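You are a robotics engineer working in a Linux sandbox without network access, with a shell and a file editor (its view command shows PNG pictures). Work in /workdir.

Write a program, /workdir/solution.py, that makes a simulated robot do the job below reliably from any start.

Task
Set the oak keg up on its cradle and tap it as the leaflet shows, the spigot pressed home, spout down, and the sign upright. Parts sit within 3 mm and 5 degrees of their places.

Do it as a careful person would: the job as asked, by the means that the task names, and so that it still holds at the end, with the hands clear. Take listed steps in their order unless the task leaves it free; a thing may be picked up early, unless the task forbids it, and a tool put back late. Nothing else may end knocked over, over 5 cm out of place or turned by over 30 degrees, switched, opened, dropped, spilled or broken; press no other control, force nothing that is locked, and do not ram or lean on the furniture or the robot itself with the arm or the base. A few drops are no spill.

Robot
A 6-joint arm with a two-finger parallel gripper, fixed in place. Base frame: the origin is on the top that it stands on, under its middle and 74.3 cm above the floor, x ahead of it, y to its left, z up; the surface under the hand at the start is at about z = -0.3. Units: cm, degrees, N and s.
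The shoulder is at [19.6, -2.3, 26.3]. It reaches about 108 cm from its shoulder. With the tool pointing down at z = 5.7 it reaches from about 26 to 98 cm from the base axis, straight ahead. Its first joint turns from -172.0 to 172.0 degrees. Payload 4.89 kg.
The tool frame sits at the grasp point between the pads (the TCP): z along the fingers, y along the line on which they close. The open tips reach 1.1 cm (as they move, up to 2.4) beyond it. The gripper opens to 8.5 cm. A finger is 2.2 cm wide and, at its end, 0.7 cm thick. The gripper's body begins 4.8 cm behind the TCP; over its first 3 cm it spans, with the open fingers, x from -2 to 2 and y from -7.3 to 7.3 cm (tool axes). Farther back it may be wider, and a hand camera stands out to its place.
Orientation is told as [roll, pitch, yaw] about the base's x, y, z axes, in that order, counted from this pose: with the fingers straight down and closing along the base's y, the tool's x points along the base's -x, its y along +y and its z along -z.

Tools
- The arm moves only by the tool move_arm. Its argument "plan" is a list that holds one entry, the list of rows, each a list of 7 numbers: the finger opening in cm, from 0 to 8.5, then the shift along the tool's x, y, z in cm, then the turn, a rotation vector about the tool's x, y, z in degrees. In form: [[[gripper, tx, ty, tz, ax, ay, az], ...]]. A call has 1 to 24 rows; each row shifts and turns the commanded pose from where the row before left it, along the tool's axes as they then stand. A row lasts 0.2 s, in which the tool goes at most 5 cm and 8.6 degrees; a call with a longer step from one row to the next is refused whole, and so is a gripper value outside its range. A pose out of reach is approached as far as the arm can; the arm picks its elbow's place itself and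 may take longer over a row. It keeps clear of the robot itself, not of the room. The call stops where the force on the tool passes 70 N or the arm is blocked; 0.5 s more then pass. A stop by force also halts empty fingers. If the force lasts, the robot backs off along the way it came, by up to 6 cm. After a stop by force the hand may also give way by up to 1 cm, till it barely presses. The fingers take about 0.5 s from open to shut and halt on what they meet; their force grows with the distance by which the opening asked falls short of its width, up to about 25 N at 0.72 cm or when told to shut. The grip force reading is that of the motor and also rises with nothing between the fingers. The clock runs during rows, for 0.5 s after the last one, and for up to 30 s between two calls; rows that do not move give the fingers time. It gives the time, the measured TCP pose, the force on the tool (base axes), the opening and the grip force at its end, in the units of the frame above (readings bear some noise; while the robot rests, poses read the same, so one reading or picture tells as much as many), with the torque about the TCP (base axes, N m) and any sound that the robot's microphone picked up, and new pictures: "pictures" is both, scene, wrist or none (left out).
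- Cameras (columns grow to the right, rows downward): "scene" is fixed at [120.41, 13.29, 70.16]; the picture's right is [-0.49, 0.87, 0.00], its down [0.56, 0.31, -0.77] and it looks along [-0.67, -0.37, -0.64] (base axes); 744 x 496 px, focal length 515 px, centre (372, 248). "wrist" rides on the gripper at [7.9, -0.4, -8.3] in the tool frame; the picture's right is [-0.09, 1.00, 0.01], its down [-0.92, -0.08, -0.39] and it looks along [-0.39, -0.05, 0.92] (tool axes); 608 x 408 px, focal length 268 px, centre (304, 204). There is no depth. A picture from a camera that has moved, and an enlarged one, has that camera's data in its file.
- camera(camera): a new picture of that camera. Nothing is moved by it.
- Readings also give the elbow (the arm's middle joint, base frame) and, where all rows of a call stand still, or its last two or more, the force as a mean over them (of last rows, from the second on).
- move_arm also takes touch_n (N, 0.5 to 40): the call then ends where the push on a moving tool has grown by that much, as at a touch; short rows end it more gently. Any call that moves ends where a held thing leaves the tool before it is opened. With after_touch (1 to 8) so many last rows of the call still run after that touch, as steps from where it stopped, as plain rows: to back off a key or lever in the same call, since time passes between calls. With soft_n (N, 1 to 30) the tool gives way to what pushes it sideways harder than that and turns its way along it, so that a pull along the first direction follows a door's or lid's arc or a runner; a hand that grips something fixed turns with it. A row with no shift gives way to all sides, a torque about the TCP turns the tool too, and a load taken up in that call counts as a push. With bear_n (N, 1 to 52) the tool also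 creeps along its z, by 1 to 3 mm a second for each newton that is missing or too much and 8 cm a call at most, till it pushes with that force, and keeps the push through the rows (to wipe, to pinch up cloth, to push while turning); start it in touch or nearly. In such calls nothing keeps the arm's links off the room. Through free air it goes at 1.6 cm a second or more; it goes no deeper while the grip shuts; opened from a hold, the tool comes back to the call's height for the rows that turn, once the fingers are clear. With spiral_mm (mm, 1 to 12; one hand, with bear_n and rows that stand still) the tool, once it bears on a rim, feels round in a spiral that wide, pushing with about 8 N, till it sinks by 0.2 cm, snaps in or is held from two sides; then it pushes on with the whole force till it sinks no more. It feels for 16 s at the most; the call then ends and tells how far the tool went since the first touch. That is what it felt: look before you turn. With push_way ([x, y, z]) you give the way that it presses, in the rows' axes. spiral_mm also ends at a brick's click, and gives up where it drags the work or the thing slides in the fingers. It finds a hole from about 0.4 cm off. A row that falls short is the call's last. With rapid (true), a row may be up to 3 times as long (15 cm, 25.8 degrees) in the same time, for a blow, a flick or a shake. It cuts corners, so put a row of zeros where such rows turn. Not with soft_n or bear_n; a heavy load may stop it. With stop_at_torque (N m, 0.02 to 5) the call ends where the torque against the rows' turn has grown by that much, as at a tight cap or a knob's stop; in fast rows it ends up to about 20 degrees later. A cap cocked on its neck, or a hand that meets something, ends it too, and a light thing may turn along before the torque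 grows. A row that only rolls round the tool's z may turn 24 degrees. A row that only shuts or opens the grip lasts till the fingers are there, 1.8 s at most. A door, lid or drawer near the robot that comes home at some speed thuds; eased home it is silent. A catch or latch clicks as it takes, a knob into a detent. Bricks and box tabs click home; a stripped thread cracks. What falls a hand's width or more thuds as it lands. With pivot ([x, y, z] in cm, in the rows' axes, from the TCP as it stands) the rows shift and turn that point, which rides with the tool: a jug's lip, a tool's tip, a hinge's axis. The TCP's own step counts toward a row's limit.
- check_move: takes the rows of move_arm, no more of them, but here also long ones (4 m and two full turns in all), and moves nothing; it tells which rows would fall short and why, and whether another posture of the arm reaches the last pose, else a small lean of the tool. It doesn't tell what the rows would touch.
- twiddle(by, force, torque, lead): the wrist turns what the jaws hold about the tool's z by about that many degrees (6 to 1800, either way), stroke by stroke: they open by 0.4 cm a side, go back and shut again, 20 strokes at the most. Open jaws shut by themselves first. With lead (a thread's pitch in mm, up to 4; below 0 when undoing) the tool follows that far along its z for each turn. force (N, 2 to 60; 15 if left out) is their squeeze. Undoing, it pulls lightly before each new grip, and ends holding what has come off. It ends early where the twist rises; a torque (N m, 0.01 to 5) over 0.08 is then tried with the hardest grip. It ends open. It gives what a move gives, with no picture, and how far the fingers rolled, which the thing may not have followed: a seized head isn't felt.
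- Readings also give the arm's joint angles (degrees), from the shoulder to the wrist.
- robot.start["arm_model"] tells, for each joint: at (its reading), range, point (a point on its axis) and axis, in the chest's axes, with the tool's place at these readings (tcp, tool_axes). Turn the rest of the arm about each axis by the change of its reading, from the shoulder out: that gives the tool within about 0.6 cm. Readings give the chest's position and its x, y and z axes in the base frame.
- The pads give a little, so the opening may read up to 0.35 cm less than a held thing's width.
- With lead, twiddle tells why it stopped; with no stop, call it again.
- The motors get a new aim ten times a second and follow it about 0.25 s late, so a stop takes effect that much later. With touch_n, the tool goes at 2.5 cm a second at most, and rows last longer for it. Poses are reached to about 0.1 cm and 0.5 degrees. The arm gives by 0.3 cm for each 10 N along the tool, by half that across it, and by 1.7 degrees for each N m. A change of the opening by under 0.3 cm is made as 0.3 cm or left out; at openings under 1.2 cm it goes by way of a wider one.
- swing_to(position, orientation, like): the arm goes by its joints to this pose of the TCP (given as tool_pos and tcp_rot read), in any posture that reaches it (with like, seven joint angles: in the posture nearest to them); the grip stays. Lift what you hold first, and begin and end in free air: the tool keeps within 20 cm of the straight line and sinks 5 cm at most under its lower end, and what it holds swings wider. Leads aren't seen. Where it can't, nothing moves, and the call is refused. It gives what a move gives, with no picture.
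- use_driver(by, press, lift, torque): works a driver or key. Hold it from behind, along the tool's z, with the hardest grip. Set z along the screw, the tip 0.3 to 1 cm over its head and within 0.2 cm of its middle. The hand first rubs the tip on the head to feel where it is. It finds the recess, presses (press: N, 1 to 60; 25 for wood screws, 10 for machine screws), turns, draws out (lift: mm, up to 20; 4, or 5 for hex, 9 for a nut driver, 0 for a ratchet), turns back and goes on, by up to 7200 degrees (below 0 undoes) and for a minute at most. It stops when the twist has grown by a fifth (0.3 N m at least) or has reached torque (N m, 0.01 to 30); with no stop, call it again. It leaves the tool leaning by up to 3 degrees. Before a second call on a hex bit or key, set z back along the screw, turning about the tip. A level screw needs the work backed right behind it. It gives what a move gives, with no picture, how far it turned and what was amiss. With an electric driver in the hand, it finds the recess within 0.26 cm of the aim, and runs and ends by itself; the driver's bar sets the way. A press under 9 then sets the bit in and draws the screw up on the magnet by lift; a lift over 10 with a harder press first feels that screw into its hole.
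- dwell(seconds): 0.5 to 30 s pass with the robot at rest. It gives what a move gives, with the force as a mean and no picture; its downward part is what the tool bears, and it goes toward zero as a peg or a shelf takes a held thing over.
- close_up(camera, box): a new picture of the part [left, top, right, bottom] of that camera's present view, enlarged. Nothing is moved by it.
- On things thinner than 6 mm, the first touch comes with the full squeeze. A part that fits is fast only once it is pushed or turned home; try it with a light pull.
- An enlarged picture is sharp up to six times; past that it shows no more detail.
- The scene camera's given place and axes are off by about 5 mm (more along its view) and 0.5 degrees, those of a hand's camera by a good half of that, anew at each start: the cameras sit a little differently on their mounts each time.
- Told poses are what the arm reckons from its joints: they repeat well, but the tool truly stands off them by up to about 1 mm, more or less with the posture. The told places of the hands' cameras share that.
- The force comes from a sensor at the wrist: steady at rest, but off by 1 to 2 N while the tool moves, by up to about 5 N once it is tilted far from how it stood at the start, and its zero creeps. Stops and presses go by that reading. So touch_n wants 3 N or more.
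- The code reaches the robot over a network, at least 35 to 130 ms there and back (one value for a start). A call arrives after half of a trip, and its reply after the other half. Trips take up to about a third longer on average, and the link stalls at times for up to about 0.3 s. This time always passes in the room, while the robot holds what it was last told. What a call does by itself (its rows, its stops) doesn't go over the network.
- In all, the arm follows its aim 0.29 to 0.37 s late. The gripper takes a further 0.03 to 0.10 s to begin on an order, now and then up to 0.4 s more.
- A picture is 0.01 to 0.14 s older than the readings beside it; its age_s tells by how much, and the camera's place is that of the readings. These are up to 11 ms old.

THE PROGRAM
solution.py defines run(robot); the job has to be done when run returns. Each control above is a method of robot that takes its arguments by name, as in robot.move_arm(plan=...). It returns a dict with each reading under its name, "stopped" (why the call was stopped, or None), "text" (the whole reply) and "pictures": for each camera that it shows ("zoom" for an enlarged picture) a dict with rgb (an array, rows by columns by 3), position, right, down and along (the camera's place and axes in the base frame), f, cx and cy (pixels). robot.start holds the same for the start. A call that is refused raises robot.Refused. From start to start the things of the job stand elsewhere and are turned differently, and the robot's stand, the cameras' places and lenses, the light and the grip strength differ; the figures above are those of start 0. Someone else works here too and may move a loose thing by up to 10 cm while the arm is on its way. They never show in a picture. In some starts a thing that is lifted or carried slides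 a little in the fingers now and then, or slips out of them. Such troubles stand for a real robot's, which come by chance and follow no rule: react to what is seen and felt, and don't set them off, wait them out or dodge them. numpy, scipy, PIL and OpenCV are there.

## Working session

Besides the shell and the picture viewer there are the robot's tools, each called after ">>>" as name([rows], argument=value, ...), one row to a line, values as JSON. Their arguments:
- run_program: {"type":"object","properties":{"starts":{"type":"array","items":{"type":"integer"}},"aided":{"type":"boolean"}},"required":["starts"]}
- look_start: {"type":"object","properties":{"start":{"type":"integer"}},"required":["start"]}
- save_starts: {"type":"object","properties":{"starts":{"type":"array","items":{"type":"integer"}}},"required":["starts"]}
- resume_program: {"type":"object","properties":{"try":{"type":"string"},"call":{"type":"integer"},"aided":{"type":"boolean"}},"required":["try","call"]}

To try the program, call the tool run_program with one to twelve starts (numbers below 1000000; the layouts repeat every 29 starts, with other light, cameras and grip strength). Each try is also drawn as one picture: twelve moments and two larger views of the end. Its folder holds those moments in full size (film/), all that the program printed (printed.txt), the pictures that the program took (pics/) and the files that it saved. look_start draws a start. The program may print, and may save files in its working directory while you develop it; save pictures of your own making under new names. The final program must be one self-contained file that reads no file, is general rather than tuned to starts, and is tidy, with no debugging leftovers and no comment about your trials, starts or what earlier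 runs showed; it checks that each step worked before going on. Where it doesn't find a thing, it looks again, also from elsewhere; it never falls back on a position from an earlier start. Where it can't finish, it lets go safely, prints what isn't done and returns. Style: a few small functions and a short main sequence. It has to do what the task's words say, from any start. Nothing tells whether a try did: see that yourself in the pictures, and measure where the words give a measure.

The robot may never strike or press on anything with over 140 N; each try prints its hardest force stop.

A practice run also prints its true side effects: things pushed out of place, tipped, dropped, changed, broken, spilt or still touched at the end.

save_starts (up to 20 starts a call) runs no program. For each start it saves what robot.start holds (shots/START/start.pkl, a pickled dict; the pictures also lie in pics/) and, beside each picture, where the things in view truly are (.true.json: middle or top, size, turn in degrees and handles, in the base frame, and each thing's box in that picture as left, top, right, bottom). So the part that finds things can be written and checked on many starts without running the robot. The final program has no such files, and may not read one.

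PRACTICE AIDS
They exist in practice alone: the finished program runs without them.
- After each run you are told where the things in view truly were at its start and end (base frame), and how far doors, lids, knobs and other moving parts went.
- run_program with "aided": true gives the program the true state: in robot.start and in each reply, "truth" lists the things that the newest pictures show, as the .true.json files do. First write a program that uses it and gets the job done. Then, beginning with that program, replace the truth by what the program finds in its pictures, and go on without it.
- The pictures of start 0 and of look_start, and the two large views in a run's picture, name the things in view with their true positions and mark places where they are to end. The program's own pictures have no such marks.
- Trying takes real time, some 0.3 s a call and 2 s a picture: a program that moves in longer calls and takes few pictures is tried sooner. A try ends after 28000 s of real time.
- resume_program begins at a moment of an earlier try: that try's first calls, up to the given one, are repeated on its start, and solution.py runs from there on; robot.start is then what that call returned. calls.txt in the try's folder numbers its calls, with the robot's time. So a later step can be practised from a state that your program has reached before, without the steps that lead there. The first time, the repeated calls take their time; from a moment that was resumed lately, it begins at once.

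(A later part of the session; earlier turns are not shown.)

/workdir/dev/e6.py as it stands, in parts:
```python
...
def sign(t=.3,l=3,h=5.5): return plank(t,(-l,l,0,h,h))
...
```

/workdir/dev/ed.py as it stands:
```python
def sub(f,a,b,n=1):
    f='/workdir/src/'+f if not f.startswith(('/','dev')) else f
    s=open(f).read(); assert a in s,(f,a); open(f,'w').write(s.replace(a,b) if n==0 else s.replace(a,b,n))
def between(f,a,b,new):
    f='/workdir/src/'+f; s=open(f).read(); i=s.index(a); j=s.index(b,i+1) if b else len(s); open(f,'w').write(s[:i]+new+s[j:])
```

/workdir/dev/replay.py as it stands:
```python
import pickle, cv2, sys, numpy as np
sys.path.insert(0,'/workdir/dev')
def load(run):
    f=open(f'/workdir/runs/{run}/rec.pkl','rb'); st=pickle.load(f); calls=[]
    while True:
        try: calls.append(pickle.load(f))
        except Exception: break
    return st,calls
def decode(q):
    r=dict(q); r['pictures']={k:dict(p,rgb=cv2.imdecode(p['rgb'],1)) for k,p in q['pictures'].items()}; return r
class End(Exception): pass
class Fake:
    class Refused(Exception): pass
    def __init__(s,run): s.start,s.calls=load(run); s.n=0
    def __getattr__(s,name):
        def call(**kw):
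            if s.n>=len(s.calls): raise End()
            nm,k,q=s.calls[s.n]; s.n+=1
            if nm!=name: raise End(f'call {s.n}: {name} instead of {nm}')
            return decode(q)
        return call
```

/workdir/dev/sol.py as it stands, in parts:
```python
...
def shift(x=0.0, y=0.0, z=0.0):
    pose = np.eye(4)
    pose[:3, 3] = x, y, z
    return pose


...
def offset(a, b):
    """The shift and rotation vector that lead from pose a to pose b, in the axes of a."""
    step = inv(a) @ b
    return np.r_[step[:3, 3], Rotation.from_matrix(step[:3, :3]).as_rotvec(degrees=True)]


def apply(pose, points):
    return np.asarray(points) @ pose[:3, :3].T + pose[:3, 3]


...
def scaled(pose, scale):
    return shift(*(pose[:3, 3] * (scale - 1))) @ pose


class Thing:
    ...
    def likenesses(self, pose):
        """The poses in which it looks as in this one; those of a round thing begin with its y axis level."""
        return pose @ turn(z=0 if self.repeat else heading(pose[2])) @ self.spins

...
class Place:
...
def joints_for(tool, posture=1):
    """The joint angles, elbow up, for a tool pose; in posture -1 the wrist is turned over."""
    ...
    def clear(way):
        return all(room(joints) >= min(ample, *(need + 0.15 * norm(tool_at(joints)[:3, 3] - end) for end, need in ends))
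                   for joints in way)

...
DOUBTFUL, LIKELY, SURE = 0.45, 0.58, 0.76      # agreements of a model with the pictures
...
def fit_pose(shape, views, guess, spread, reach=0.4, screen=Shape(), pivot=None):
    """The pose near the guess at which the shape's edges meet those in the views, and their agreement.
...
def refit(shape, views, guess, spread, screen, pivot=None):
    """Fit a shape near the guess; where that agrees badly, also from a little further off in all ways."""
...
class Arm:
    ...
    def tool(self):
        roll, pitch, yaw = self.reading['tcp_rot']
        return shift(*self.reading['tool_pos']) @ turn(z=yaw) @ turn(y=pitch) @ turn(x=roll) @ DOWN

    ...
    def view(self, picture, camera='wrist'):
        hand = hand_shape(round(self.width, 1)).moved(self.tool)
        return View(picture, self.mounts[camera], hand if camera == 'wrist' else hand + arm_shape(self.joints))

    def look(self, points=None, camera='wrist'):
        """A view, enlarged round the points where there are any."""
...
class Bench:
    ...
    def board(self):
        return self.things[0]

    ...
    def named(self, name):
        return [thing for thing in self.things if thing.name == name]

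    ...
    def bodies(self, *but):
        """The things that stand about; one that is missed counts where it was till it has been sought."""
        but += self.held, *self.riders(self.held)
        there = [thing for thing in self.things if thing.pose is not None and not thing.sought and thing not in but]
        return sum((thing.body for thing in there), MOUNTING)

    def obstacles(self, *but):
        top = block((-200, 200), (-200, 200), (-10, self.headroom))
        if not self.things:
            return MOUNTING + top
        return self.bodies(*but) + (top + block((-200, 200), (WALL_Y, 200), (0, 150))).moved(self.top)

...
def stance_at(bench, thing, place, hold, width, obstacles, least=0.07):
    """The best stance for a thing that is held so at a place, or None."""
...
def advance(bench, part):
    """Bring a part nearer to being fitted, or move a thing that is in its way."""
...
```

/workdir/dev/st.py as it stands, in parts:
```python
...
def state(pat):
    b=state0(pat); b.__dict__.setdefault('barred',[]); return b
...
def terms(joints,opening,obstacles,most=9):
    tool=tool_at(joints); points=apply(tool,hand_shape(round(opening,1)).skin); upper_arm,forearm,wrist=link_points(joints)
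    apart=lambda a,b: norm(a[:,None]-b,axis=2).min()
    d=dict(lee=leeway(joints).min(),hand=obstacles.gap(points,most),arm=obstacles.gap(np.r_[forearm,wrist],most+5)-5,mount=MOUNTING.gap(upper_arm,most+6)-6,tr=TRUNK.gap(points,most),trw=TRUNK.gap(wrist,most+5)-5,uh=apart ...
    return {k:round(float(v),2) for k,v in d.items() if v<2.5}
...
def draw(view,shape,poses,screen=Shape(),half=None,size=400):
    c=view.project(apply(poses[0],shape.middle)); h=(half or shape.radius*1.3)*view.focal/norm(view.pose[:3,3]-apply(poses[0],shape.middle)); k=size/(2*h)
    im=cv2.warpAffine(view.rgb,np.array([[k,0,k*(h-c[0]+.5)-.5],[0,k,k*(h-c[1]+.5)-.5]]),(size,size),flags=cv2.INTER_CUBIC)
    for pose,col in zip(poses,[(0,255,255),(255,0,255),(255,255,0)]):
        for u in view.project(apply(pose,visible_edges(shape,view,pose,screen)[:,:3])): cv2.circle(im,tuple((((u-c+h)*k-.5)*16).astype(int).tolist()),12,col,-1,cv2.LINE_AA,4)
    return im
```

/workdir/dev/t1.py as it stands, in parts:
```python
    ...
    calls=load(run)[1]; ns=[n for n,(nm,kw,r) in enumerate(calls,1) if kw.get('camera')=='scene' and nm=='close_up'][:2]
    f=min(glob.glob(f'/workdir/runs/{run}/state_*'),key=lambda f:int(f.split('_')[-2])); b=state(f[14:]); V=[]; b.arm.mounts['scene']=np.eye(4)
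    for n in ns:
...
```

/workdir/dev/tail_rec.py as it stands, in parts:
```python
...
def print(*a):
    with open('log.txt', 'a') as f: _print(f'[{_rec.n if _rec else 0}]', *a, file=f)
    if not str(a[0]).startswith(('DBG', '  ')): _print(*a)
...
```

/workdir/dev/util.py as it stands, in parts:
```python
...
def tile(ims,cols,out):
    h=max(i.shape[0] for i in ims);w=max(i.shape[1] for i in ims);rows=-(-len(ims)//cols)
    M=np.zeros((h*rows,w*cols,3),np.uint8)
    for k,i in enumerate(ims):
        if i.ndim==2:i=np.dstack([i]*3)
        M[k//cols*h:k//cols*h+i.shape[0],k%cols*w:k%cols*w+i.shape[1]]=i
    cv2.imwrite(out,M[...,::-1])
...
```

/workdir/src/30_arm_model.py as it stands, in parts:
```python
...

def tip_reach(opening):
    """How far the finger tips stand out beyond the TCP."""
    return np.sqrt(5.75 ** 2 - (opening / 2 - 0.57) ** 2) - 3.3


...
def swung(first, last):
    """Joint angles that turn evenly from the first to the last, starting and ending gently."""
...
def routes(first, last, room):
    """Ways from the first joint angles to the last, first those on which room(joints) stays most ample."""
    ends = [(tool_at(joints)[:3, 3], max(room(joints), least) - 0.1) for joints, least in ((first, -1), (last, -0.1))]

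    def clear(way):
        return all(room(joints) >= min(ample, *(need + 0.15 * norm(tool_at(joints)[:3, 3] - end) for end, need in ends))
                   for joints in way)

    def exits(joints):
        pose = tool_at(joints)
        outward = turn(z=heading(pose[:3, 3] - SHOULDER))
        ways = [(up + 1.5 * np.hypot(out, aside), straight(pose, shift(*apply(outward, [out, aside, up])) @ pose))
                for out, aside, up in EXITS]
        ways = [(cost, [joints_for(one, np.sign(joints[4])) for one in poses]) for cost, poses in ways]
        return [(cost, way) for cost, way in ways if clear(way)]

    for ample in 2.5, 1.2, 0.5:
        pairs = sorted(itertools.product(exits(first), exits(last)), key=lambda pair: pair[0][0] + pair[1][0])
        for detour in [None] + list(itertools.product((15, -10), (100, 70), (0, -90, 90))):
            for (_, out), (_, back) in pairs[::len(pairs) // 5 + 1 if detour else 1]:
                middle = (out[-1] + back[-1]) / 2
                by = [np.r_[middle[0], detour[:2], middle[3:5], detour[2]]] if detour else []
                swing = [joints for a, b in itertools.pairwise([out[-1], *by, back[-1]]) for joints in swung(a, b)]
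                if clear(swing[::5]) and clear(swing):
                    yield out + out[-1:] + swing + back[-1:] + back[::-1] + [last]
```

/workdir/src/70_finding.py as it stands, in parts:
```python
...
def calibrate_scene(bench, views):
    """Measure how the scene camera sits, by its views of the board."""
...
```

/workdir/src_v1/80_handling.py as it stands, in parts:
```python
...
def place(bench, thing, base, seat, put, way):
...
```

>>> run_program(starts=[63,31,38,46,48,59], aided=true)

```text
start 63: the program ran to its end; ended at 1186 s after 818 calls; force stops 0; side effects: none; picture: runs/050_start63/film.png
truly, at the start (base frame, cm): cradle rail middle [63.0, -9.6, 1.1], turned -125.0 degrees; cradle saddle middle [54.9, -58.7, 1.9], turned 86.0 degrees; cradle rail middle [52.8, -27.7, 1.1], turned 134.0 degrees; cradle saddle middle [30.0, -26.8, 1.9], turned -4.0 degrees; small oak keg middle [105.2, -25.5, 7.0], turned -178.0 degrees; spigot handle middle [44.8, -41.6, 1.2], turned 90.0 degrees; wooden bung middle [88.1, -4.3, 0.5], turned -31.0 degrees; vent peg middle [67.7, -36.9, 0.9], turned 44.0 degrees; copper drip dish middle [100.1, -37.7, 0.4], turned 26.0 degrees; chalk sign middle [42.1, -37.9, 2.3], turned -178.0 degrees; wooden spigot middle [64.0, -41.3, 2.2], turned -178.0 degrees
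truly, at the end (base frame, cm): cradle rail middle [84.6, -27.4, 1.9], turned -88.0 degrees; cradle saddle middle [80.5, -31.9, 3.8], turned 2.0 degrees; cradle rail middle [75.9, -27.7, 1.9], turned 92.0 degrees; cradle saddle middle [80.1, -23.2, 3.8], turned 2.0 degrees; small oak keg middle [80.3, -27.6, 10.8], turned -178.0 degrees; spigot handle middle [79.9, -16.7, 8.7], turned -178.0 degrees; wooden bung middle [80.3, -27.6, 18.1], turned -36.0 degrees; vent peg middle [80.3, -27.6, 19.4], turned 78.0 degrees; copper drip dish middle [79.9, -16.8, 1.1], turned -79.0 degrees; chalk sign middle [73.2, -15.3, 2.6], turned -178.0 degrees; wooden spigot middle [80.0, -18.9, 6.4], turned -178.0 degrees
the handle has slipped out
there is no way to put the handle there
the sign has slipped out
there is no way to put the sign there
The keg is set up and tapped.
real 1129 s, robot 919 s, cpu 165

start 31: the program ran to its end; ended at 1019 s after 700 calls; force stops 0; side effects: none; picture: runs/050_start31/film.png
truly, at the start (base frame, cm): cradle rail middle [55.0, -42.7, 1.0], turned -128.0 degrees; cradle saddle middle [72.7, -32.3, 1.7], turned 9.0 degrees; cradle rail middle [93.8, -21.7, 1.0], turned 74.0 degrees; cradle saddle middle [90.9, -44.2, 1.7], turned 155.0 degrees; small oak keg middle [41.0, 2.9, 6.8], turned -46.0 degrees; spigot handle middle [83.0, -31.1, 1.0], turned -2.0 degrees; wooden bung middle [42.1, -12.2, 0.3], turned -32.0 degrees; vent peg middle [57.6, -31.7, 0.7], turned 10.0 degrees; copper drip dish middle [37.0, 20.7, 0.2], turned 115.0 degrees; chalk sign middle [92.4, -35.7, 2.1], turned -46.0 degrees; wooden spigot middle [80.2, -17.1, 2.1], turned -46.0 degrees
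truly, at the end (base frame, cm): cradle rail middle [62.2, -17.5, 1.7], turned -136.0 degrees; cradle saddle middle [56.0, -17.4, 3.6], turned -46.0 degrees; cradle rail middle [56.1, -11.2, 1.7], turned 44.0 degrees; cradle saddle middle [62.3, -11.3, 3.6], turned 134.0 degrees; small oak keg middle [59.2, -14.3, 10.7], turned -46.0 degrees; spigot handle middle [51.3, -21.9, 8.5], turned 133.0 degrees; wooden bung middle [59.2, -14.3, 18.0], turned 2.0 degrees; vent peg middle [59.2, -14.4, 19.3], turned -58.0 degrees; copper drip dish middle [51.2, -22.0, 1.0], turned -118.0 degrees; chalk sign middle [54.8, -27.7, 2.5], turned 134.0 degrees; wooden spigot middle [52.9, -20.4, 6.2], turned -46.0 degrees; keg leaflet middle [78.6, 8.2, 11.4], turned -47.0 degrees
the dish is not where it was
the dish has slipped out
The keg is set up and tapped.
real 945 s, robot 789 s, cpu 108

start 38: the program ran to its end; ended at 1451 s after 956 calls; force stops 0; side effects: none; picture: runs/050_start38/film.png
truly, at the start (base frame, cm): cradle rail middle [76.8, -25.1, 1.2], turned -114.0 degrees; cradle saddle middle [49.2, -25.7, 1.9], turned -6.0 degrees; cradle rail middle [85.2, -43.9, 1.2], turned -36.0 degrees; cradle saddle middle [100.1, -19.1, 1.9], turned 147.0 degrees; small oak keg middle [38.9, 7.6, 6.8], turned -43.0 degrees; spigot handle middle [58.9, 6.8, 1.2], turned -30.0 degrees; wooden bung middle [29.3, 24.4, 0.5], turned -24.0 degrees; vent peg middle [65.0, -37.5, 0.9], turned -42.0 degrees; copper drip dish middle [40.9, -6.1, 0.4], turned -47.0 degrees; chalk sign middle [92.3, -28.2, 2.3], turned -43.0 degrees; wooden spigot middle [79.3, -10.4, 2.3], turned -43.0 degrees; keg leaflet middle [76.9, 12.8, 12.1], turned -43.0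 degrees
truly, at the end (base frame, cm): cradle rail middle [54.9, -5.8, 1.9], turned -133.0 degrees; cradle saddle middle [60.8, -5.6, 3.7], turned -43.0 degrees; cradle rail middle [61.0, -11.5, 1.9], turned 47.0 degrees; cradle saddle middle [55.0, -11.7, 3.7], turned -43.0 degrees; small oak keg middle [58.0, -8.6, 10.5], turned -44.0 degrees; spigot handle middle [50.7, -16.1, 8.4], turned -44.0 degrees; wooden bung middle [58.0, -8.6, 17.5], turned -4.0 degrees; vent peg middle [58.0, -8.6, 18.8], turned -28.0 degrees; copper drip dish middle [50.9, -16.3, 1.2], turned -115.0 degrees; chalk sign middle [54.4, -21.7, 2.6], turned 137.0 degrees; wooden spigot middle [52.2, -14.6, 6.3], turned -44.0 degrees; keg leaflet middle [76.9, 12.8, 12.1], turned -43.0 degrees
the saddle has slipped out
the saddle has slipped out
the peg has slipped out
the sign did not go in
The keg is set up and tapped.
real 1437 s, robot 1146 s, cpu 245

start 46: the program ran to its end; ended at 1086 s after 717 calls; force stops 0; side effects: none; picture: runs/050_start46/film.png
truly, at the start (base frame, cm): cradle rail middle [24.5, -86.8, 1.7], turned -84.0 degrees; cradle saddle middle [29.6, -75.6, 2.4], turned -102.0 degrees; cradle rail middle [2.5, -61.1, 1.7], turned -15.0 degrees; cradle saddle middle [49.1, -87.8, 2.4], turned 62.0 degrees; small oak keg middle [30.0, -26.5, 7.4], turned -95.0 degrees; spigot handle middle [27.4, -97.5, 1.7], turned -116.0 degrees; wooden bung middle [10.8, -47.5, 1.0], turned 111.0 degrees; vent peg middle [24.0, -72.9, 1.4], turned 134.0 degrees; copper drip dish middle [42.3, -17.7, 0.9], turned -64.0 degrees; chalk sign middle [34.8, -90.7, 2.8], turned -95.0 degrees; wooden spigot middle [40.7, -69.4, 2.8], turned -95.0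 degrees; keg leaflet middle [60.0, -54.8, 12.6], turned -104.0 degrees
truly, at the end (base frame, cm): cradle rail middle [29.2, -47.3, 2.4], turned -5.0 degrees; cradle saddle middle [33.1, -51.9, 4.2], turned -95.0 degrees; cradle rail middle [28.5, -55.8, 2.4], turned -5.0 degrees; cradle saddle middle [24.6, -51.2, 4.2], turned -95.0 degrees; small oak keg middle [28.9, -51.5, 11.1], turned -95.0 degrees; spigot handle middle [18.4, -50.7, 9.0], turned 85.0 degrees; wooden bung middle [28.9, -51.6, 18.2], turned 29.0 degrees; vent peg middle [28.9, -51.6, 19.5], turned 171.0 degrees; copper drip dish middle [18.4, -50.6, 1.7], turned -61.0 degrees; chalk sign middle [16.4, -56.8, 3.1], turned 85.0 degrees; wooden spigot middle [20.5, -50.8, 6.8], turned -95.0 degrees
The keg is set up and tapped.
real 992 s, robot 841 s, cpu 115

start 48: the program ran to its end; ended at 907 s after 635 calls; force stops 0; side effects: none; picture: runs/050_start48/film.png
truly, at the start (base frame, cm): cradle rail middle [28.6, -33.4, 1.8], turned -100.0 degrees; cradle saddle middle [6.2, -56.3, 2.5], turned 16.0 degrees; cradle rail middle [25.1, -26.9, 1.8], turned -111.0 degrees; cradle saddle middle [22.2, -59.3, 2.5], turned -79.0 degrees; small oak keg middle [73.0, -35.4, 7.5], turned 176.0 degrees; spigot handle middle [9.7, -32.9, 1.9], turned -148.0 degrees; wooden bung middle [73.4, -50.4, 1.2], turned -108.0 degrees; vent peg middle [34.4, -18.4, 1.5], turned 39.0 degrees; copper drip dish middle [84.0, -25.3, 1.1], turned 100.0 degrees; chalk sign middle [8.9, -41.1, 2.9], turned 176.0 degrees; wooden spigot middle [30.2, -46.7, 2.9], turned 176.0 degrees; keg leaflet middle [47.5, -65.7, 12.5], turned 180.0 degrees
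truly, at the end (base frame, cm): cradle rail middle [43.7, -34.3, 2.5], turned -94.0 degrees; cradle saddle middle [47.7, -38.9, 4.3], turned -4.0 degrees; cradle rail middle [52.1, -34.9, 2.5], turned -94.0 degrees; cradle saddle middle [48.3, -30.4, 4.3], turned 176.0 degrees; small oak keg middle [48.0, -34.7, 11.2], turned 176.0 degrees; spigot handle middle [48.7, -24.2, 9.1], turned -4.0 degrees; wooden bung middle [48.1, -34.7, 18.3], turned -98.0 degrees; vent peg middle [48.1, -34.8, 19.6], turned 52.0 degrees; copper drip dish middle [48.6, -24.2, 1.8], turned -161.0 degrees; chalk sign middle [42.5, -22.3, 3.3], turned -4.0 degrees; wooden spigot middle [48.5, -26.3, 6.9], turned 176.0 degrees
The keg is set up and tapped.
real 843 s, robot 718 s, cpu 87

start 59: the program ran to its end; ended at 963 s after 635 calls; force stops 0; side effects: none; picture: runs/050_start59/film.png
truly, at the start (base frame, cm): cradle rail middle [32.8, -59.1, 1.1], turned -2.0 degrees; cradle saddle middle [27.9, -82.6, 1.9], turned -115.0 degrees; cradle rail middle [34.7, -67.5, 1.1], turned 4.0 degrees; cradle saddle middle [34.4, -92.0, 1.9], turned 79.0 degrees; small oak keg middle [34.0, -18.2, 7.1], turned -87.0 degrees; spigot handle middle [49.7, -37.9, 1.2], turned -83.0 degrees; wooden bung middle [49.8, 2.4, 0.4], turned -115.0 degrees; vent peg middle [22.0, -61.5, 0.8], turned 169.0 degrees; copper drip dish middle [40.4, -6.2, 0.3], turned 33.0 degrees; chalk sign middle [47.1, -81.2, 2.3], turned -87.0 degrees; wooden spigot middle [50.3, -59.1, 2.3], turned -87.0 degrees
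truly, at the end (base frame, cm): cradle rail middle [36.5, -47.6, 1.9], turned 3.0 degrees; cradle saddle middle [40.8, -43.0, 3.8], turned 93.0 degrees; cradle rail middle [36.1, -38.7, 1.9], turned 3.0 degrees; cradle saddle middle [31.8, -43.4, 3.8], turned 93.0 degrees; small oak keg middle [36.3, -43.2, 11.1], turned -87.0 degrees; spigot handle middle [25.1, -43.7, 8.9], turned 93.0 degrees; wooden bung middle [36.3, -43.3, 18.5], turned 138.0 degrees; vent peg middle [36.3, -43.3, 19.9], turned 149.0 degrees; copper drip dish middle [25.3, -43.7, 1.1], turned -173.0 degrees; chalk sign middle [23.9, -50.5, 2.7], turned -87.0 degrees; wooden spigot middle [27.4, -43.6, 6.6], turned -87.0 degrees
the rail has slipped out
The keg is set up and tapped.
real 889 s, robot 757 s, cpu 87
```

```bash
cd /workdir && ./S 050 | cut -c1-260 | grep -v "STOP stopped in row .*held thing\|real \|is set up"; for r in 050_start63 049_start44 049_start64; do W=150 ./L $r | grep -B4 "no way to put"; done
```

```text
## 050_start31
keg.86 o.0 rac.87 rai.89 rai.91 sad.93 sad.96 sta.83 spi.94 sig.92 dis.93 o.80 bun.95 peg.91 han.94 dis.95 o.80 dis.93 o.80 | hold min 0.7
170:rail spiral 205:rail 236:saddle 267:saddle 299:dish 
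  304 the dish is not where it was 337:dish 
  349 the dish has slipped out 381:dish 413:keg 443:spigot <snap> pull -0.17 pull -0.08 490:handle 537:bung 584:peg 642:sign 
## 050_start38
keg.84 o.0 rac.86 rai.89 rai.93 sad.92 sad.91 sta.84 spi.94 sig.86 dis.93 o.80 bun.94 peg.93 han.91 sad.87 sad.86 peg.86 sig.91 | hold min 0.38
173:rail spiral 206:rail spiral 240:saddle 270:saddle 
  282 the saddle has slipped out 313:saddle 
  326 the saddle has slipped out 358:saddle 387:saddle 419:dish spiral 453:keg 484:spigot <snap> pull -0.42 pull -0.10 533:handle 581:bung 628:peg 
  643 the peg has slipped out 673:peg 728:sign spiral 
  773 the sign did not go in 841:sign spiral 900:handle[0.06 0.29 6.57] J J J J J final spigot [0.21 0.34 0.83] True final handle [0.08 0.38 0.66] True 
## 050_start46
keg.88 o.01 rac.9 rai.9 rai.89 sad.91 sad.91 sta.84 spi.94 sig.86 dis.93 o.80 bun.94 peg.94 han.95 | hold min 0.73
171:rail 202:rail 234:saddle 264:saddle 296:dish 331:dish[0.12 0.13 5.13] 363:dish[0.1 0.14 4.87] 394:keg 424:spigot J <snap> pull -0.38 pull -0.12 471:handle 502:handle J 553:bung 605:peg 658:sign 
## 050_start48
keg.83 o.70 rac.86 rai.86 rai.9 sad.91 sad.89 sta.8 spi.93 sig.87 dis.91 o.80 bun.76 peg.92 han.89 | hold min 0.64
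167:rail spiral 201:rail spiral 245:saddle 277:saddle 310:dish 344:keg 375:spigot <snap> pull -0.81 423:handle J 473:bung 522:peg 575:sign 
## 050_start59
keg.83 o.3 rac.82 rai.88 rai.83 sad.9 sad.9 sta.84 spi.95 sig.92 dis.93 o.80 bun.95 peg.91 han.94 | hold min 0.6
168:rail spiral 200:rail 
  208 the rail has slipped out 216:rail spiral 249:saddle 281:saddle 313:dish 349:keg 382:spigot J <snap> pull -0.23 pull -0.10 428:handle J J 478:bung 526:peg 579:sign final sign [-0.21 0.22 0.4] True 
## 050_start63
keg.85 o.70 rac.87 rai.87 rai.92 sad.91 sad.92 sta.9 spi.95 sig.91 dis.95 o.80 bun.95 peg.92 han.95 han han.28 t.41 han.62 t.84 sig.92 | hold min 0.73
171:rail 202:rail 232:saddle 263:saddle 294:dish spiral 332:keg 362:spigot <snap> pull -0.25 409:handle 
  425 the handle has slipped out 463:handle 495:handle 
  509 there is no way to put the handle there 528:handle J J J J 581:bung 630:peg 685:sign 
  698 the sign has slipped out 730:sign 
  741 there is no way to put the sign there 760:sign final sign [-0.19 0.21 0.34] True 
[495] ==== handle [-8.52 31.21 96.94]
[501] before handle [-0.06 0.04 -0.05 0.5 0.01 0.01] 0.91 lean 57 cost 83 17
[503] grip 3.29 3.27 [1.65 2.16 -2.33] None
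[509] hold [0.03 -0.11 0.01 -4.89 -0.01 -0.17] 0.9 0.82 0.85
[509] there is no way to put the handle there
--
[730] ==== sign [-2.35 4.78 109.25]
[736] before sign [0.08 -0.1 -0.05 -0.18 -0.01 0.03] 0.9 lean 59 cost 130 31
[738] grip 5.77 5.77 [1.47 1.18 -2.37] None
[741] hold [-0. -0.01 0. -1.33 -0.02 0.17] 0.84 0.87 0.85
[741] there is no way to put the sign there
[294] neighbour handle 0.69
[295] before saddle [-0.05 -0.08 -0.01 -0.15 -0.08 0.01] 0.94 lean 60 cost 148 10
[297] grip 1.4 1.4 [-1.94 -0.12 1.59] None
[300] hold [0.03 -0.05 -0.03 -0.14 -0.11 -0.46] 0.66 0.89 0.9
[300] there is no way to put the saddle there
[471] neighbour peg 0.83
[472] before spigot [-0.04 0.03 -0.01 0.15 0.02 0.01] 0.94 lean 3 cost 15 5
[474] grip 2.28 2.29 [0.31 -0.47 -0.13] None
[477] hold [-0.01 -0.02 0.03 0.23 -0.03 0.03] 0.86 0.8 0.88
[477] there is no way to put the spigot there
```

```bash
cd /workdir && W=130 ./L 050_start38 | awk -F'[][]' '$2>=728 && $2<=900' | grep -v "register\|neighbour" | head -70; W=130 ./L 050_start46 | awk -F'[][]' '$2>=296 && $2<=394' | grep -v "register\|neighbour\|base\|over"
```

```text
[728] also keg [-0.02 0. 0.02 0.01 0.5 0.1] 0.84
[728] also bung [-0.04 0.02 -0.01 1.09 -0.31 0.01] 0.81
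[728] seen peg [-0.06 0.01 0.46 0.71 0.74 0.07] 0.9
[728] inspected peg [0.07 -0. 0.09 -0.05 0. 0.]
[728] ==== sign [-0.55 38.53 0.25]
[733] before sign [0. -0. 0.02 0.19 -0.09 0.4] 0.85 lean 0 cost 15 0
[735] grip 0.58 0.56 [-0.11 0.2 1.53] None
[738] hold [-0.46 -0.04 0.38 0.43 2.14 0.59] 0.68 0.77 0.82
[744] hold [-0.19 -0.03 0.14 -0.42 1.13 -0.06] 0.76 0.6 0.77
[744] base [-0.02 -0.01 -0.02 0.01 0.01 -0.03] 0.5
[745] over [-0.01 0. 1.5 -0.3 0.04 -0.06] [0. 0.1 1.]
[746] base [-0. -0. 0. -0.01 0. 0.03] 0.47
[750] over [-0.01 -0.03 0.93 0.01 -0.15 -0.01] [-1.4 -0.1 4.3]
[751] down [-0.01 -0.04 0.93 0. -0.25 -0.11] [0. -0.2 1.4]
[752] down [-0.01 -0.03 0.93 0.01 -0.15 -0.11] [-0.7 -0.5 1.4]
[753] STOP stopped in row 2: it sank and bears again, or is held from two sides; the commanded pose is now the measured one
[753] spiral [-0.5 -0.01 0.41 0.81 0.74 0.23] [-1.57 0. 8.16]
[757] hold [-0.17 -0.05 0.18 -1.08 0.42 0.63] 0.63 0.59 0.74
[757] base [-0.01 -0. -0. -0. 0. 0.05] 0.49
[758] over [-0.04 0. 1.46 -0.09 -0.15 -0.14] [-0.4 -0.4 0.9]
[759] base [-0.02 -0.01 -0.01 -0.01 0.01 -0.] 0.47
[760] over [-0. 0.01 1.35 -0.09 -0.15 -0.09] [-0.4 -0.4 1.5]
[761] down [-0. 0.01 1.35 -0.09 -0.15 -0.09] [-0.6 -0.3 1.7]
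[762] down [0.01 0.01 1.35 -0.09 -0.15 -0.09] [0. -0.7 1.5]
[766] hold [-0.07 -0.07 0.07 -0.8 0.31 0.34] 0.47 0.55 0.68
[766] base [-0.01 -0.01 0. -0. -0. 0.06] 0.5
[767] over [0.07 0.06 1.49 0.21 0.04 0.26] [-0.5 -0.1 0.7]
[769] hold [-0.53 -0.11 0.37 -0.58 -1.71 -0.26] 0.39 0.65 0.74
[769] base [-0.01 0. -0.01 -0.01 0.01 0.02] 0.47
[770] over [-0.45 -0.08 1.82 -0.46 -1.58 0.03] [-0.4 0.3 1.8]
[771] down [-0.46 -0.08 1.81 -0.46 -1.38 0.03] [-0.5 0.2 1.6]
[772] down [-0.46 -0.08 1.81 -0.46 -1.38 0.03] [-0.8 0.5 1.6]
[773] the sign did not go in
[779] hold [-0.02 -0.13 0.01 -1.83 0.43 0.31] 0.42 0.42 0.57
[779] base [0. 0. 0. 0. 0. -0.] 0.0
[780] over [-0.06 0.02 2.26 0.1 0.24 0.06] [-0.1 0.5 1.]
[782] hold [0.04 -0.11 0.01 -1.53 -1. 0.35] 0.41 0.45 0.57
[782] base [0. 0. 0. 0. 0. -0.] 0.0
[783] over [-0.05 -0.02 2.13 -0.92 -0.78 0.22] [-0.4 0.2 2.3]
[784] down [-0.05 -0.05 2.13 -0.92 -0.68 0.22] [-0.5 -0.4 2.]
[785] down [-0.05 -0.05 2.13 -0.92 -0.68 0.22] [-0.3 -0.6 2.1]
[789] hold [-0.13 -0.08 0.06 -0.14 0.01 -0.72] 0.38 0.45 0.57
[789] base [0. 0. 0. 0. 0. -0.] 0.0
[790] over [-0.05 0.05 2.32 0.06 0.2 -0.06] [-0.3 0. 1.1]
[792] hold [0.23 -0.15 -0.04 -1.9 -4.78 -0.13] 0.47 0.46 0.57
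[792] base [0. 0. 0. 0. 0. -0.] 0.0
[793] over [0.12 -0.06 2.15 -1.1 -2.7 -0.18] [0.3 0.1 3.3]
[794] down [0.11 -0.07 2.16 -1.19 -2.6 -0.17] [-0.1 -0.1 2.2]
[795] down [0.11 -0.07 2.16 -1.19 -2.6 -0.17] [-0.1 0.1 2.3]
[799] hold [-0.18 -0.05 0.11 -0.08 2.61 -1.99] 0.46 0.44 0.53
[799] base [0. 0. 0. 0. 0. -0.] 0.0
[800] over [-0.03 0.07 2.32 0.08 0.18 0.09] [-0.7 0.3 1.2]
[802] hold [-0.03 -0.2 0.07 -2.61 -0.24 0.32] 0.44 0.49 0.61
[802] base [0. 0. 0. 0. 0. -0.] 0.0
[803] over [-0.07 -0.09 2.27 -1.83 -0.16 0.5] [0.5 -0.3 1.8]
[804] down [-0.07 -0.09 2.27 -1.83 -0.16 0.5] [-0.1 0.1 1.5]
[805] down [-0.07 -0.09 2.27 -1.83 -0.16 0.5] [-0.2 -0.2 1.5]
[817] seen sign [-0.21 0.28 0.42 3.62 0.65 1.49] 0.19
[841] found sign [6] 0.91 [92.1 -30.45 0.45] 113.1
[841] ==== sign [-2.16 38.72 113.16]
[847] before sign [0.09 0.12 0.05 0.21 -0.05 0.] 0.88 lean 63 cost 130 19
[849] grip 5.54 5.59 [-1.2 -0.76 2.43] None
[852] hold [0.01 0.12 0.06 1.34 0.08 -0.49] 0.66 0.74 0.84
[859] hold [-0.04 -0.01 -0.01 0.04 0.07 0.58] 0.81 0.67 0.83
[859] base [-0.01 -0.02 0.03 -0. -0.02 -0.03] 0.72
[860] over [-0.03 0.05 1.43 0.01 0.06 0.03] [-1.5 -0.8 2.9]
[861] base [-0.01 -0.02 0.03 0.01 -0.03 -0.] 0.7
[862] over [-0.01 0.03 1.01 -0. 0.07 0.01] [-1.5 -0.5 3.1]
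[863] down [0. 0.05 0.74 -0. 0.07 0.01] [-1.4 -1. 2.8]
[864] down [-0.01 0.05 0.74 -0. 0.07 0.01] [-1.2 -1.2 3.2]
[296] seen saddle [-0.02 0.05 -0.09 -0.02 0.26 -0.08] 0.91
[296] inspected saddle [-0.04 0.05 -0.08 0.06 0.19 -0.1]
[296] ==== dish [-0.81 40.79 0.11]
[302] before dish [0.04 -0.03 -0.03 -0.1 -0.08 -0.04] 0.92 lean 0 cost 15 3
[304] grip 4.5 4.51 [0.74 -0.53 -0.11] None
[307] hold [0.03 -0.01 -0. 0.18 -0.47 -0.] 0.92 0.9 0.92
[314] hold [0.02 0.01 -0.04 0.17 -0.16 -0.] 0.88 0.87 0.88
[319] down [-0.03 -0.07 0.27 0.01 0.08 -0.] [0.9 -0.9 -0.2]
[320] down [-0.02 -0.08 0.24 0.01 0.08 -0.] [0.6 -0.7 -0.5]
[331] seen dish [-0.14 0.07 -0.15 0.1 5.04 1.1] 0.93
[331] inspected dish [-0.16 -0.01 0.12 0.15 5.13 -0.01]
[331] ==== dish [0.12 0.13 5.13]
[336] before dish [0.08 -0.07 0.02 0.01 -0.18 -0.03] 0.89 lean 5 cost 19 8
[338] grip 4.5 4.51 [-0.14 -0.31 0.38] None
[341] hold [0.03 -0. 0.02 -0.34 -0.32 -0.01] 0.84 0.9 0.91
[348] hold [0.08 -0.01 -0.03 0.05 -0.59 -0.] 0.85 0.88 0.9
[352] down [-0.01 -0.02 0.47 -0.18 -0.17 -0.02] [1. -1.1 -0.6]
[353] down [0.02 -0. 0.23 -0.18 -0.17 -0.02] [0.5 -1.2 -0.4]
[363] seen dish [-0.2 -0.04 -0.16 0.14 5.02 0.9] 0.92
[363] inspected dish [-0.18 -0.04 0.1 -0.01 4.87 0.]
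[363] ==== dish [0.1 0.14 4.87]
[368] before dish [-0.05 0.07 0.01 0.09 -0.04 -0.3] 0.89 lean 5 cost 19 8
[370] grip 4.5 4.51 [1.08 -1.27 -1.11] None
[373] hold [0.02 -0.04 0.01 -0.54 -0.57 0.01] 0.87 0.88 0.91
[379] hold [-0. 0.03 0.02 -0.16 -0.1 -0.] 0.89 0.87 0.92
[383] down [0.03 -0.02 0. -0.26 -0.01 -0.] [0.4 -0.9 -0.6]
[394] seen dish [-0.06 0.03 -0.09 0.32 0.14 -0.41] 0.93
[394] inspected dish [0.01 -0.01 -0.06 0.05 0.13 -0.]
[394] ==== keg [1.04 25.27 1.57]
```

```bash
cd /workdir && cat > dev/rerun.py <<'E'
# replay a run from a state dump on, with hooks
from st import *
def rerun(run,n,upto=None):
    f=Fake(run); b=state(f'{run}/state_{n}_*'); name=glob.glob(f'/workdir/runs/{run}/state_{n}_*')[0].split('_')[-1][:-4]
    f.n=n; b.arm.robot=f
    if upto: f.calls=f.calls[:upto]
    part=[t for t in b.named(name) if not t.fitted][0]
    try: sol.advance(b,part)
    except (End,Trouble) as e: print('end',f.n,e)
    return b
E
cat > tmp/t8.py <<'E'
from rerun import *
from util import tile
ims=[]; mh=sol.measure_hold
def hook(bench,view,enough=1.0):
    g=bench.arm.tool@bench.hold; look=bench.arm.look; V=[view]
    def l(*a): v=look(*a); V.append(v); return v
    bench.arm.look=l; r=mh(bench,view,enough); del bench.arm.look
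    for v in V: ims.append(draw(v,bench.held.shape,[g,bench.arm.tool@bench.hold],bench.bodies(),size=500))
    return r
sol.measure_hold=hook
b=rerun('050_start38',728,745); print(b.scene_doubt,b.scale)
tile(ims[:4],2,'/workdir/tmp/a.png')
E
./P tmp/t8.py
```

```text
DBG before sign [ 0.   -0.    0.02  0.19 -0.09  0.4 ] 0.85 lean 0 cost 15 0
DBG grip 0.58 0.56 [-0.11  0.2   1.53] None
DBG hold [-0.46 -0.04  0.38  0.43  2.14  0.59] 0.68 0.77 0.82
DBG hold [-0.19 -0.03  0.14 -0.42  1.13 -0.06] 0.76 0.6 0.77
DBG base [-0.02 -0.01 -0.02  0.01  0.01 -0.03] 0.5
DBG over [-0.01  0.    1.5  -0.3   0.04 -0.06] [0.  0.1 1. ]
end 745 
0.12 0.9308877730818372
```

View /workdir/tmp/a.png

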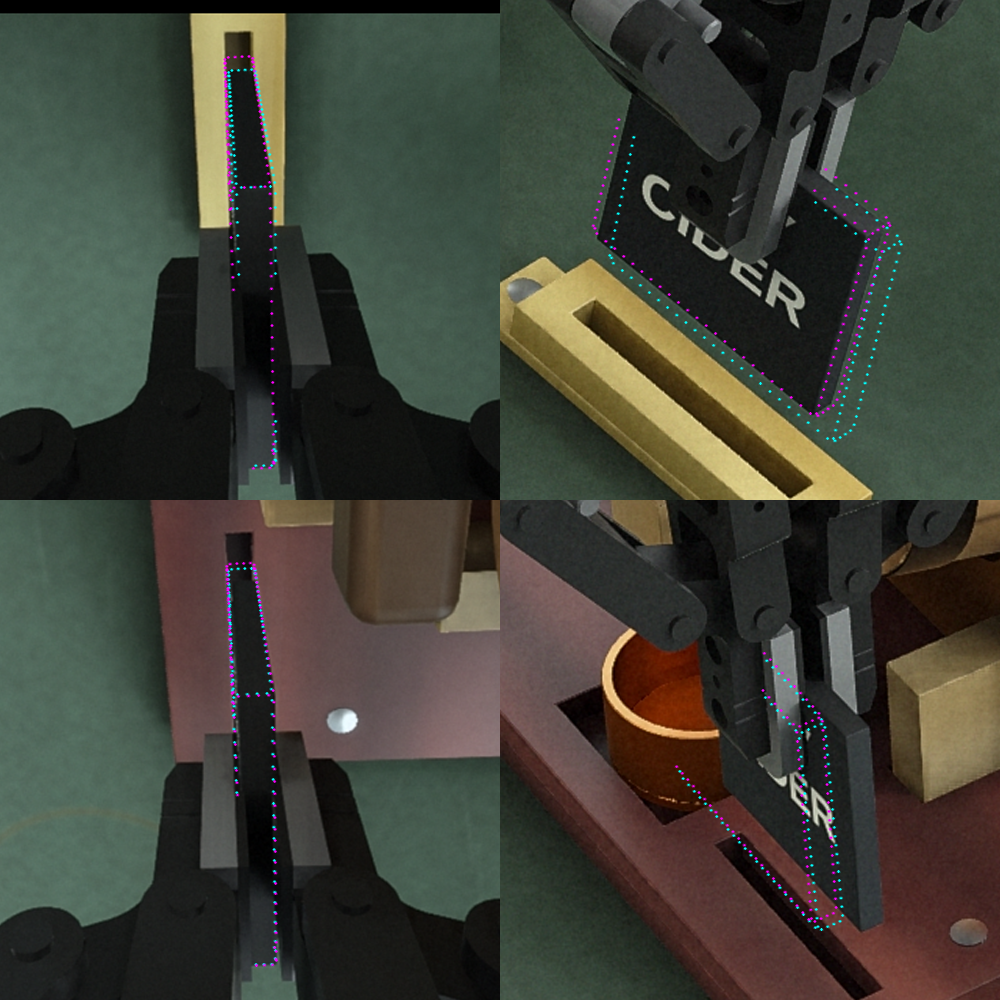

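```bash
cd /workdir && for d in runs/03[89]* runs/04[79]* runs/050*; do grep -A1 "before sign" $d/log.txt | grep grip | awk '{printf "%s/%s ", $4,$5}'; done; echo; cat > dev/scene_err.py <<'E'
# lateral error of the scene camera at each measure_hold
from rerun import *
import io, contextlib
mh=sol.measure_hold; out=[]
def hook(bench,view,enough=1.0):
    g=bench.arm.tool@bench.hold; look=bench.arm.look; V=[view]
    def l(*a): v=look(*a); V.append(v); return v
    bench.arm.look=l; r=mh(bench,view,enough); del bench.arm.look
    if len(V)>1:
        v=V[1]; v.doubt=0; th=bench.held; piv=shift(*apply(g,th.shape.middle))@scaled(v.pose,0)
        p,a=refit(th.shape,[v],g,[.3,.3,0.001,.01,.01,.01],bench.bodies(),piv)
        out.append((th.name,norm(g[:3,3]-bench.board.middle),norm((p-g)[:3,3]),a))
    return r
sol.measure_hold=hook
for run in sys.argv[1:]:
    out.clear()
    for f in sorted(glob.glob(f'/workdir/runs/{run}/state_*')):
        with contextlib.redirect_stdout(io.StringIO()):
            n=int(f.split('_')[-2])
            try: rerun(run,n,n+19)
            except Exception as e: pass
    print(run,' '.join(f'{n[:2]}{d:.0f}:{e:.2f}'.replace('0.','.') for n,d,e,a in sorted(out,key=lambda o:o[1]) if a>0.65),flush=True)
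E
T=560 ./P dev/scene_err.py 050_start38 050_start46 050_start48 050_start59 050_start63 050_start31
```

```text
0.55/0.56 0.6/0.59 0.56/0.56 0.57/0.58 0.55/0.56 0.55/0.57 0.55/0.57 0.59/0.59 0.59/0.59 0.6/0.6 0.55/0.57 0.55/0.57 0.55/0.57 0.56/0.56 0.59/0.59 0.57/0.57 0.55/0.57 0.6/0.59 0.56/0.58 0.59/0.6 0.57/0.56 0.56/0.57 0.56/0.57 0.58/0.56 0.6/0.58 0.58/0.58 0.58/0.56 5.54/5.59 0.56/0.56 0.55/0.56 0.6/0.6 0.56/0.58 5.77/5.77 0.56/0.58 
050_start38 sa5:.51 ke27:2.05 sa28:.48 bu44:.16
050_start46 sa5:.07 ra6:.07 ra6:.11 sa8:.10 di9:.12 si12:.13 ke13:.10 sa25:.04 ra26:.05 ke27:.16 ha31:.08 ra36:.04 di37:.06 si40:.15 sa43:.09
050_start48 sa5:.14 ra5:.07 ra6:.04 ra6:.16 sa8:.12 ke13:.12 bu20:.06 ra20:.08 ra24:.03 ke26:.07 sa38:.03 sa48:.05
050_start59 sa5:.12 ra6:.08 ra6:.19 sa8:.27 di9:.17 si13:.13 ke14:.14 sp14:.03 ra16:.06 ra24:.13 ke27:.15 si40:.16 bu48:.14 sa49:.21
050_start63 ra5:.08 sa5:.29 ra6:.11 ra6:.07 sa8:.22 si12:.22 ha13:.10 ke13:.02 si14:.02 bu20:.11 ra23:.06 di24:.23 ke27:.06 ra28:.05 si30:.03 ha30:.04 ha30:.03 si40:.09 sa42:.01 sa50:.03
050_start31 sa5:.18 ra5:.03 ra6:.13 ra6:.06 sa8:.14 di9:.17 si12:.11 ke13:.10 bu16:.09 sa23:.08 ke27:.11 ra27:.09 ra37:.04 si40:.03 sa44:.03
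```

```bash
cd /workdir && grep -h "DBG scene" runs/050*/log.txt runs/049*/log.txt | cut -c1-120; cat > dev/bench_scene.py <<'E'
from st import *
from util import tile
import re,time
def scene_views(run):
    first=min(glob.glob(f'/workdir/runs/{run}/state_*'),key=lambda f:int(f.split('_')[-2])); n1=int(first.split('_')[-2])
    b=state(first.split('runs/')[1]); s,calls=load(run); V=[]; b.old=b.arm.mounts['scene']; b.arm.mounts['scene']=np.eye(4)
    for nm,kw,r in calls[:n1]:
        if nm=='move_arm': b.arm.reading=r
        if kw.get('camera')=='scene': V.append(b.arm.view(list(decode(r)['pictures'].values())[0],'scene'))
    return b,V
if __name__=='__main__':
    b,V=scene_views(sys.argv[1]); ims=[]
    for v in V[-2:]:
        v.pose=v.told@b.old; ims.append(draw(v,b.board.shape,[b.board.pose],b.bodies(b.board),half=19,size=760))
    tile(ims,2,'/workdir/tmp/a.png')
E
./P dev/bench_scene.py 050_start38
```

```text
[170] DBG scene [-0.85  0.96 -0.52  0.32  0.1   0.2 ] 0.9628358809286779 [ 0.  -0.7]
[173] DBG scene [ 1.77 -0.34 -0.53  0.74 -1.67 -1.32] 0.7689645600916203 [0.  1.4]
[171] DBG scene [-0.77 -0.26 -0.21  0.07  0.22  0.3 ] 0.9346768088630415 [0. 0.]
[167] DBG scene [ 0.67 -1.22 -1.04 -0.49 -0.19 -0.27] 0.9681971981582769 [0.7 0.7]
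[168] DBG scene [ 0.42 -0.12 -0.48  0.35 -0.45  0.33] 0.9659181136752618 [0. 0.]
[171] DBG scene [ 0.41  0.39 -0.2   0.08 -0.11 -0.19] 0.9660322943886586 [0. 0.]
[167] DBG scene [ 0.57  0.11  0.33  0.38  0.1  -0.48] 0.9702915885463258 [0. 0.]
[172] DBG scene [ 1.33  0.97  0.92  0.32 -0.36 -0.02] 0.9257670934801134 [-0.7 -1.4]
[169] DBG scene [-0.19 -0.21 -0.25  0.31  0.1   0.14] 0.974550400678285 [0. 0.]
[170] DBG scene [-0.1  -0.77  1.6   0.09  0.25  0.15] 0.8867610837255234 [-0.7 -0.7]
[167] DBG scene [ 0.89  1.05  0.88  0.28 -0.39  0.22] 0.9758983080372102 [ 0.  -1.4]
[167] DBG scene [ 0.46  1.3   0.62  0.52 -0.46  0.3 ] 0.9754342345798465 [-0.7 -0.7]
```

```bash
cd /workdir && cat > tmp/e1.py <<'E'
from ed import *
between('70_finding.py','def calibrate_scene','def fly_over','''def calibrate_scene(bench, views):
    """Measure how the scene camera sits, by its views of the board."""
    board, told, screen, best = bench.board, views[0].told, bench.bodies(bench.board), SURE
    for aside in sorted(itertools.product(np.linspace(-3.5, 3.5, 11), repeat=2), key=norm):
        pose, agreed = fit_pose(board.shape, views, shift(*told[:3, :2] @ aside) @ board.pose, [0.5] * 6, 0.6, screen)
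        if agreed > LIKELY:
            pose, agreed = fit_pose(board.shape, views, pose, [0.5] * 6, 0.4, screen)
        if agreed > best:
            print('DBG scene', offset(board.pose, pose).round(2), round(agreed, 2), np.round(aside, 1))
            bench.arm.mounts['scene'], best = inv(told) @ board.pose @ inv(pose) @ told, agreed
            bench.scene_doubt = 0.12 if best > 0.85 else 0.3
        if best > 0.92:
            return


''')
E
./P tmp/e1.py; ./build.sh; cat > tmp/t9.py <<'E'
from bench_scene import *
for run in sys.argv[1:]:
    b,V=scene_views(run); t=time.time(); print(run); calibrate_scene(b,V[-2:]); print(round(time.time()-t))
E
./P tmp/t9.py 050_start38 049_start64
```

```text
050_start38
DBG scene [ 1.77 -0.34 -0.53  0.74 -1.67 -1.32] 0.77 [0.  1.4]
DBG scene [ 0.29  0.93 -2.02 -0.05 -0.53 -0.5 ] 0.97 [0.7 1.4]
1
049_start64
10
```

```bash
cd /workdir && cat > tmp/t10.py <<'E'
from rerun import *
def carry(bench,place):
    there=stance_at(bench,bench.held,place,bench.hold,bench.arm.width,bench.obstacles(),-0.1)
    print('there',there and (there.posture,round(there.cost)))
    if not there:
        for tool in bench.held.likenesses(place.goal)@inv(bench.hold):
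            for po in 1,-1:
                j=joints_for(tool,po); print(round(tool[2,2],3),j.round(0),terms(j,bench.arm.width,bench.obstacles()))
    else:
        room=bench.room(); j0=bench.arm.joints; j1=joints_for(there.hover,there.posture)
        print(j0.round(0),round(room(j0),2),terms(j0,bench.arm.width,bench.obstacles()),'\n',j1.round(0),round(room(j1),2),terms(j1,bench.arm.width,bench.obstacles()))
    raise End()
sol.carry=carry
for r,n in ('049_start64',467),('049_start44',289),('050_start63',495),('050_start63',730): rerun(r,n)
E
./P tmp/t10.py | grep -v DBG
```

```text
there (-1, 68)
[-52.  25. 120. 143.  92. -53.] 1.65 {} 
 [-87.  11. 142. -28. -90.  92.] 1.35 {}
end 477 
there (1, 15)
[-113.   40.   99.   80.  100.   -6.] 0.66 {'arm': 0.66} 
 [-90.  37. 138. 181.  30.  97.] 0.86 {}
end 300 
there (1, 5)
[ -14.   50.  132.  206.  143. -120.] 1.81 {} 
 [ -9.  48.  81. 141. 133.  74.] 2.15 {}
end 509 
there (1, 1)
[ -1.  57.  88. 145. 149. -88.] 1.75 {} 
 [ -7.  51.  94. 156. 141.  76.] 1.14 {'hand': 1.14}
end 741 
```

```bash
cd /workdir && cat > tmp/e1.py <<'E'
from ed import *
sub('30_arm_model.py','''        for detour in [None] + list(itertools.product((15, -10), (100, 70), (0, -90, 90))):
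            for (_, out), (_, back) in pairs[::len(pairs) // 5 + 1 if detour else 1]:
                middle = (out[-1] + back[-1]) / 2
                by = [np.r_[middle[0], detour[:2], middle[3:5], detour[2]]] if detour else []
                swing = [joints for a, b in itertools.pairwise([out[-1], *by, back[-1]]) for joints in swung(a, b)]
                if clear(swing[::5]) and clear(swing):
                    yield out + out[-1:] + swing + back[-1:] + back[::-1] + [last]
''','''        detours = np.random.default_rng(0).normal(*DETOURS, (400, 6)) * np.linspace(0.3, 1.3, 400)[:, None]
        for ((_, out), (_, back)), detour in zip(itertools.cycle(pairs), [None] * len(pairs) + list(detours)):
            by = [] if detour is None else [(out[-1] + back[-1]) / 2 + detour]
            if clear(by):
                swing = [joints for a, b in itertools.pairwise([out[-1], *by, back[-1]]) for joints in swung(a, b)]
                if clear(swing[::5]) and clear(swing):
                    yield out + out[-1:] + swing + back[-1:] + back[::-1] + [last]
''')
sub('30_arm_model.py','''

def tip_reach''','''DETOURS = (0, -15, -15, -20, 0, 0), (15, 12, 18, 35, 30, 50)      # mean and spread of the joints' detours in mid-swing


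def tip_reach''')
E
cp src/30_arm_model.py tmp/30_old.py; ./P tmp/e1.py; ./build.sh; cat > tmp/t10.py <<'E'
from rerun import *
import time
def carry(bench,place):
    there=stance_at(bench,bench.held,place,bench.hold,bench.arm.width,bench.obstacles(),-0.1)
    room=bench.room(); j0=bench.arm.joints; j1=joints_for(there.hover,there.posture); t=time.time()
    for w in itertools.islice(routes(j0,j1,room),2):
        print(len(w),round(min(map(room,w[5:-5])),2),round(time.time()-t,1),w[len(w)//2].round(0),'flips',(np.diff(np.sign(np.array(w)[:,4]))!=0).sum())
    raise End()
sol.carry=carry
for r,n in ('049_start64',467),('049_start44',289),('050_start63',495),('050_start63',730): rerun(r,n)
E
./P tmp/t10.py | grep -v DBG
```

```text
68 0.69 19.4 [-80.  12.  79.  86. -66.  20.] flips 1
end 477 
43 1.24 1.8 [-100.   -9.  118.   97.   90.   68.] flips 0
45 1.59 2.8 [-91.  -5.  97.  59.  88.  95.] flips 0
end 300 
40 2.57 0.4 [ -8.  34.  93. 172. 117. -30.] flips 0
42 3.0 0.5 [-17.  23. 101. 148. 105. -28.] flips 0
end 509 
55 2.9 0.8 [  8.  26. 110. 106. 130. -27.] flips 0
57 2.99 1.1 [  9.   7.  75. 109. 126. -35.] flips 0
end 741 
```

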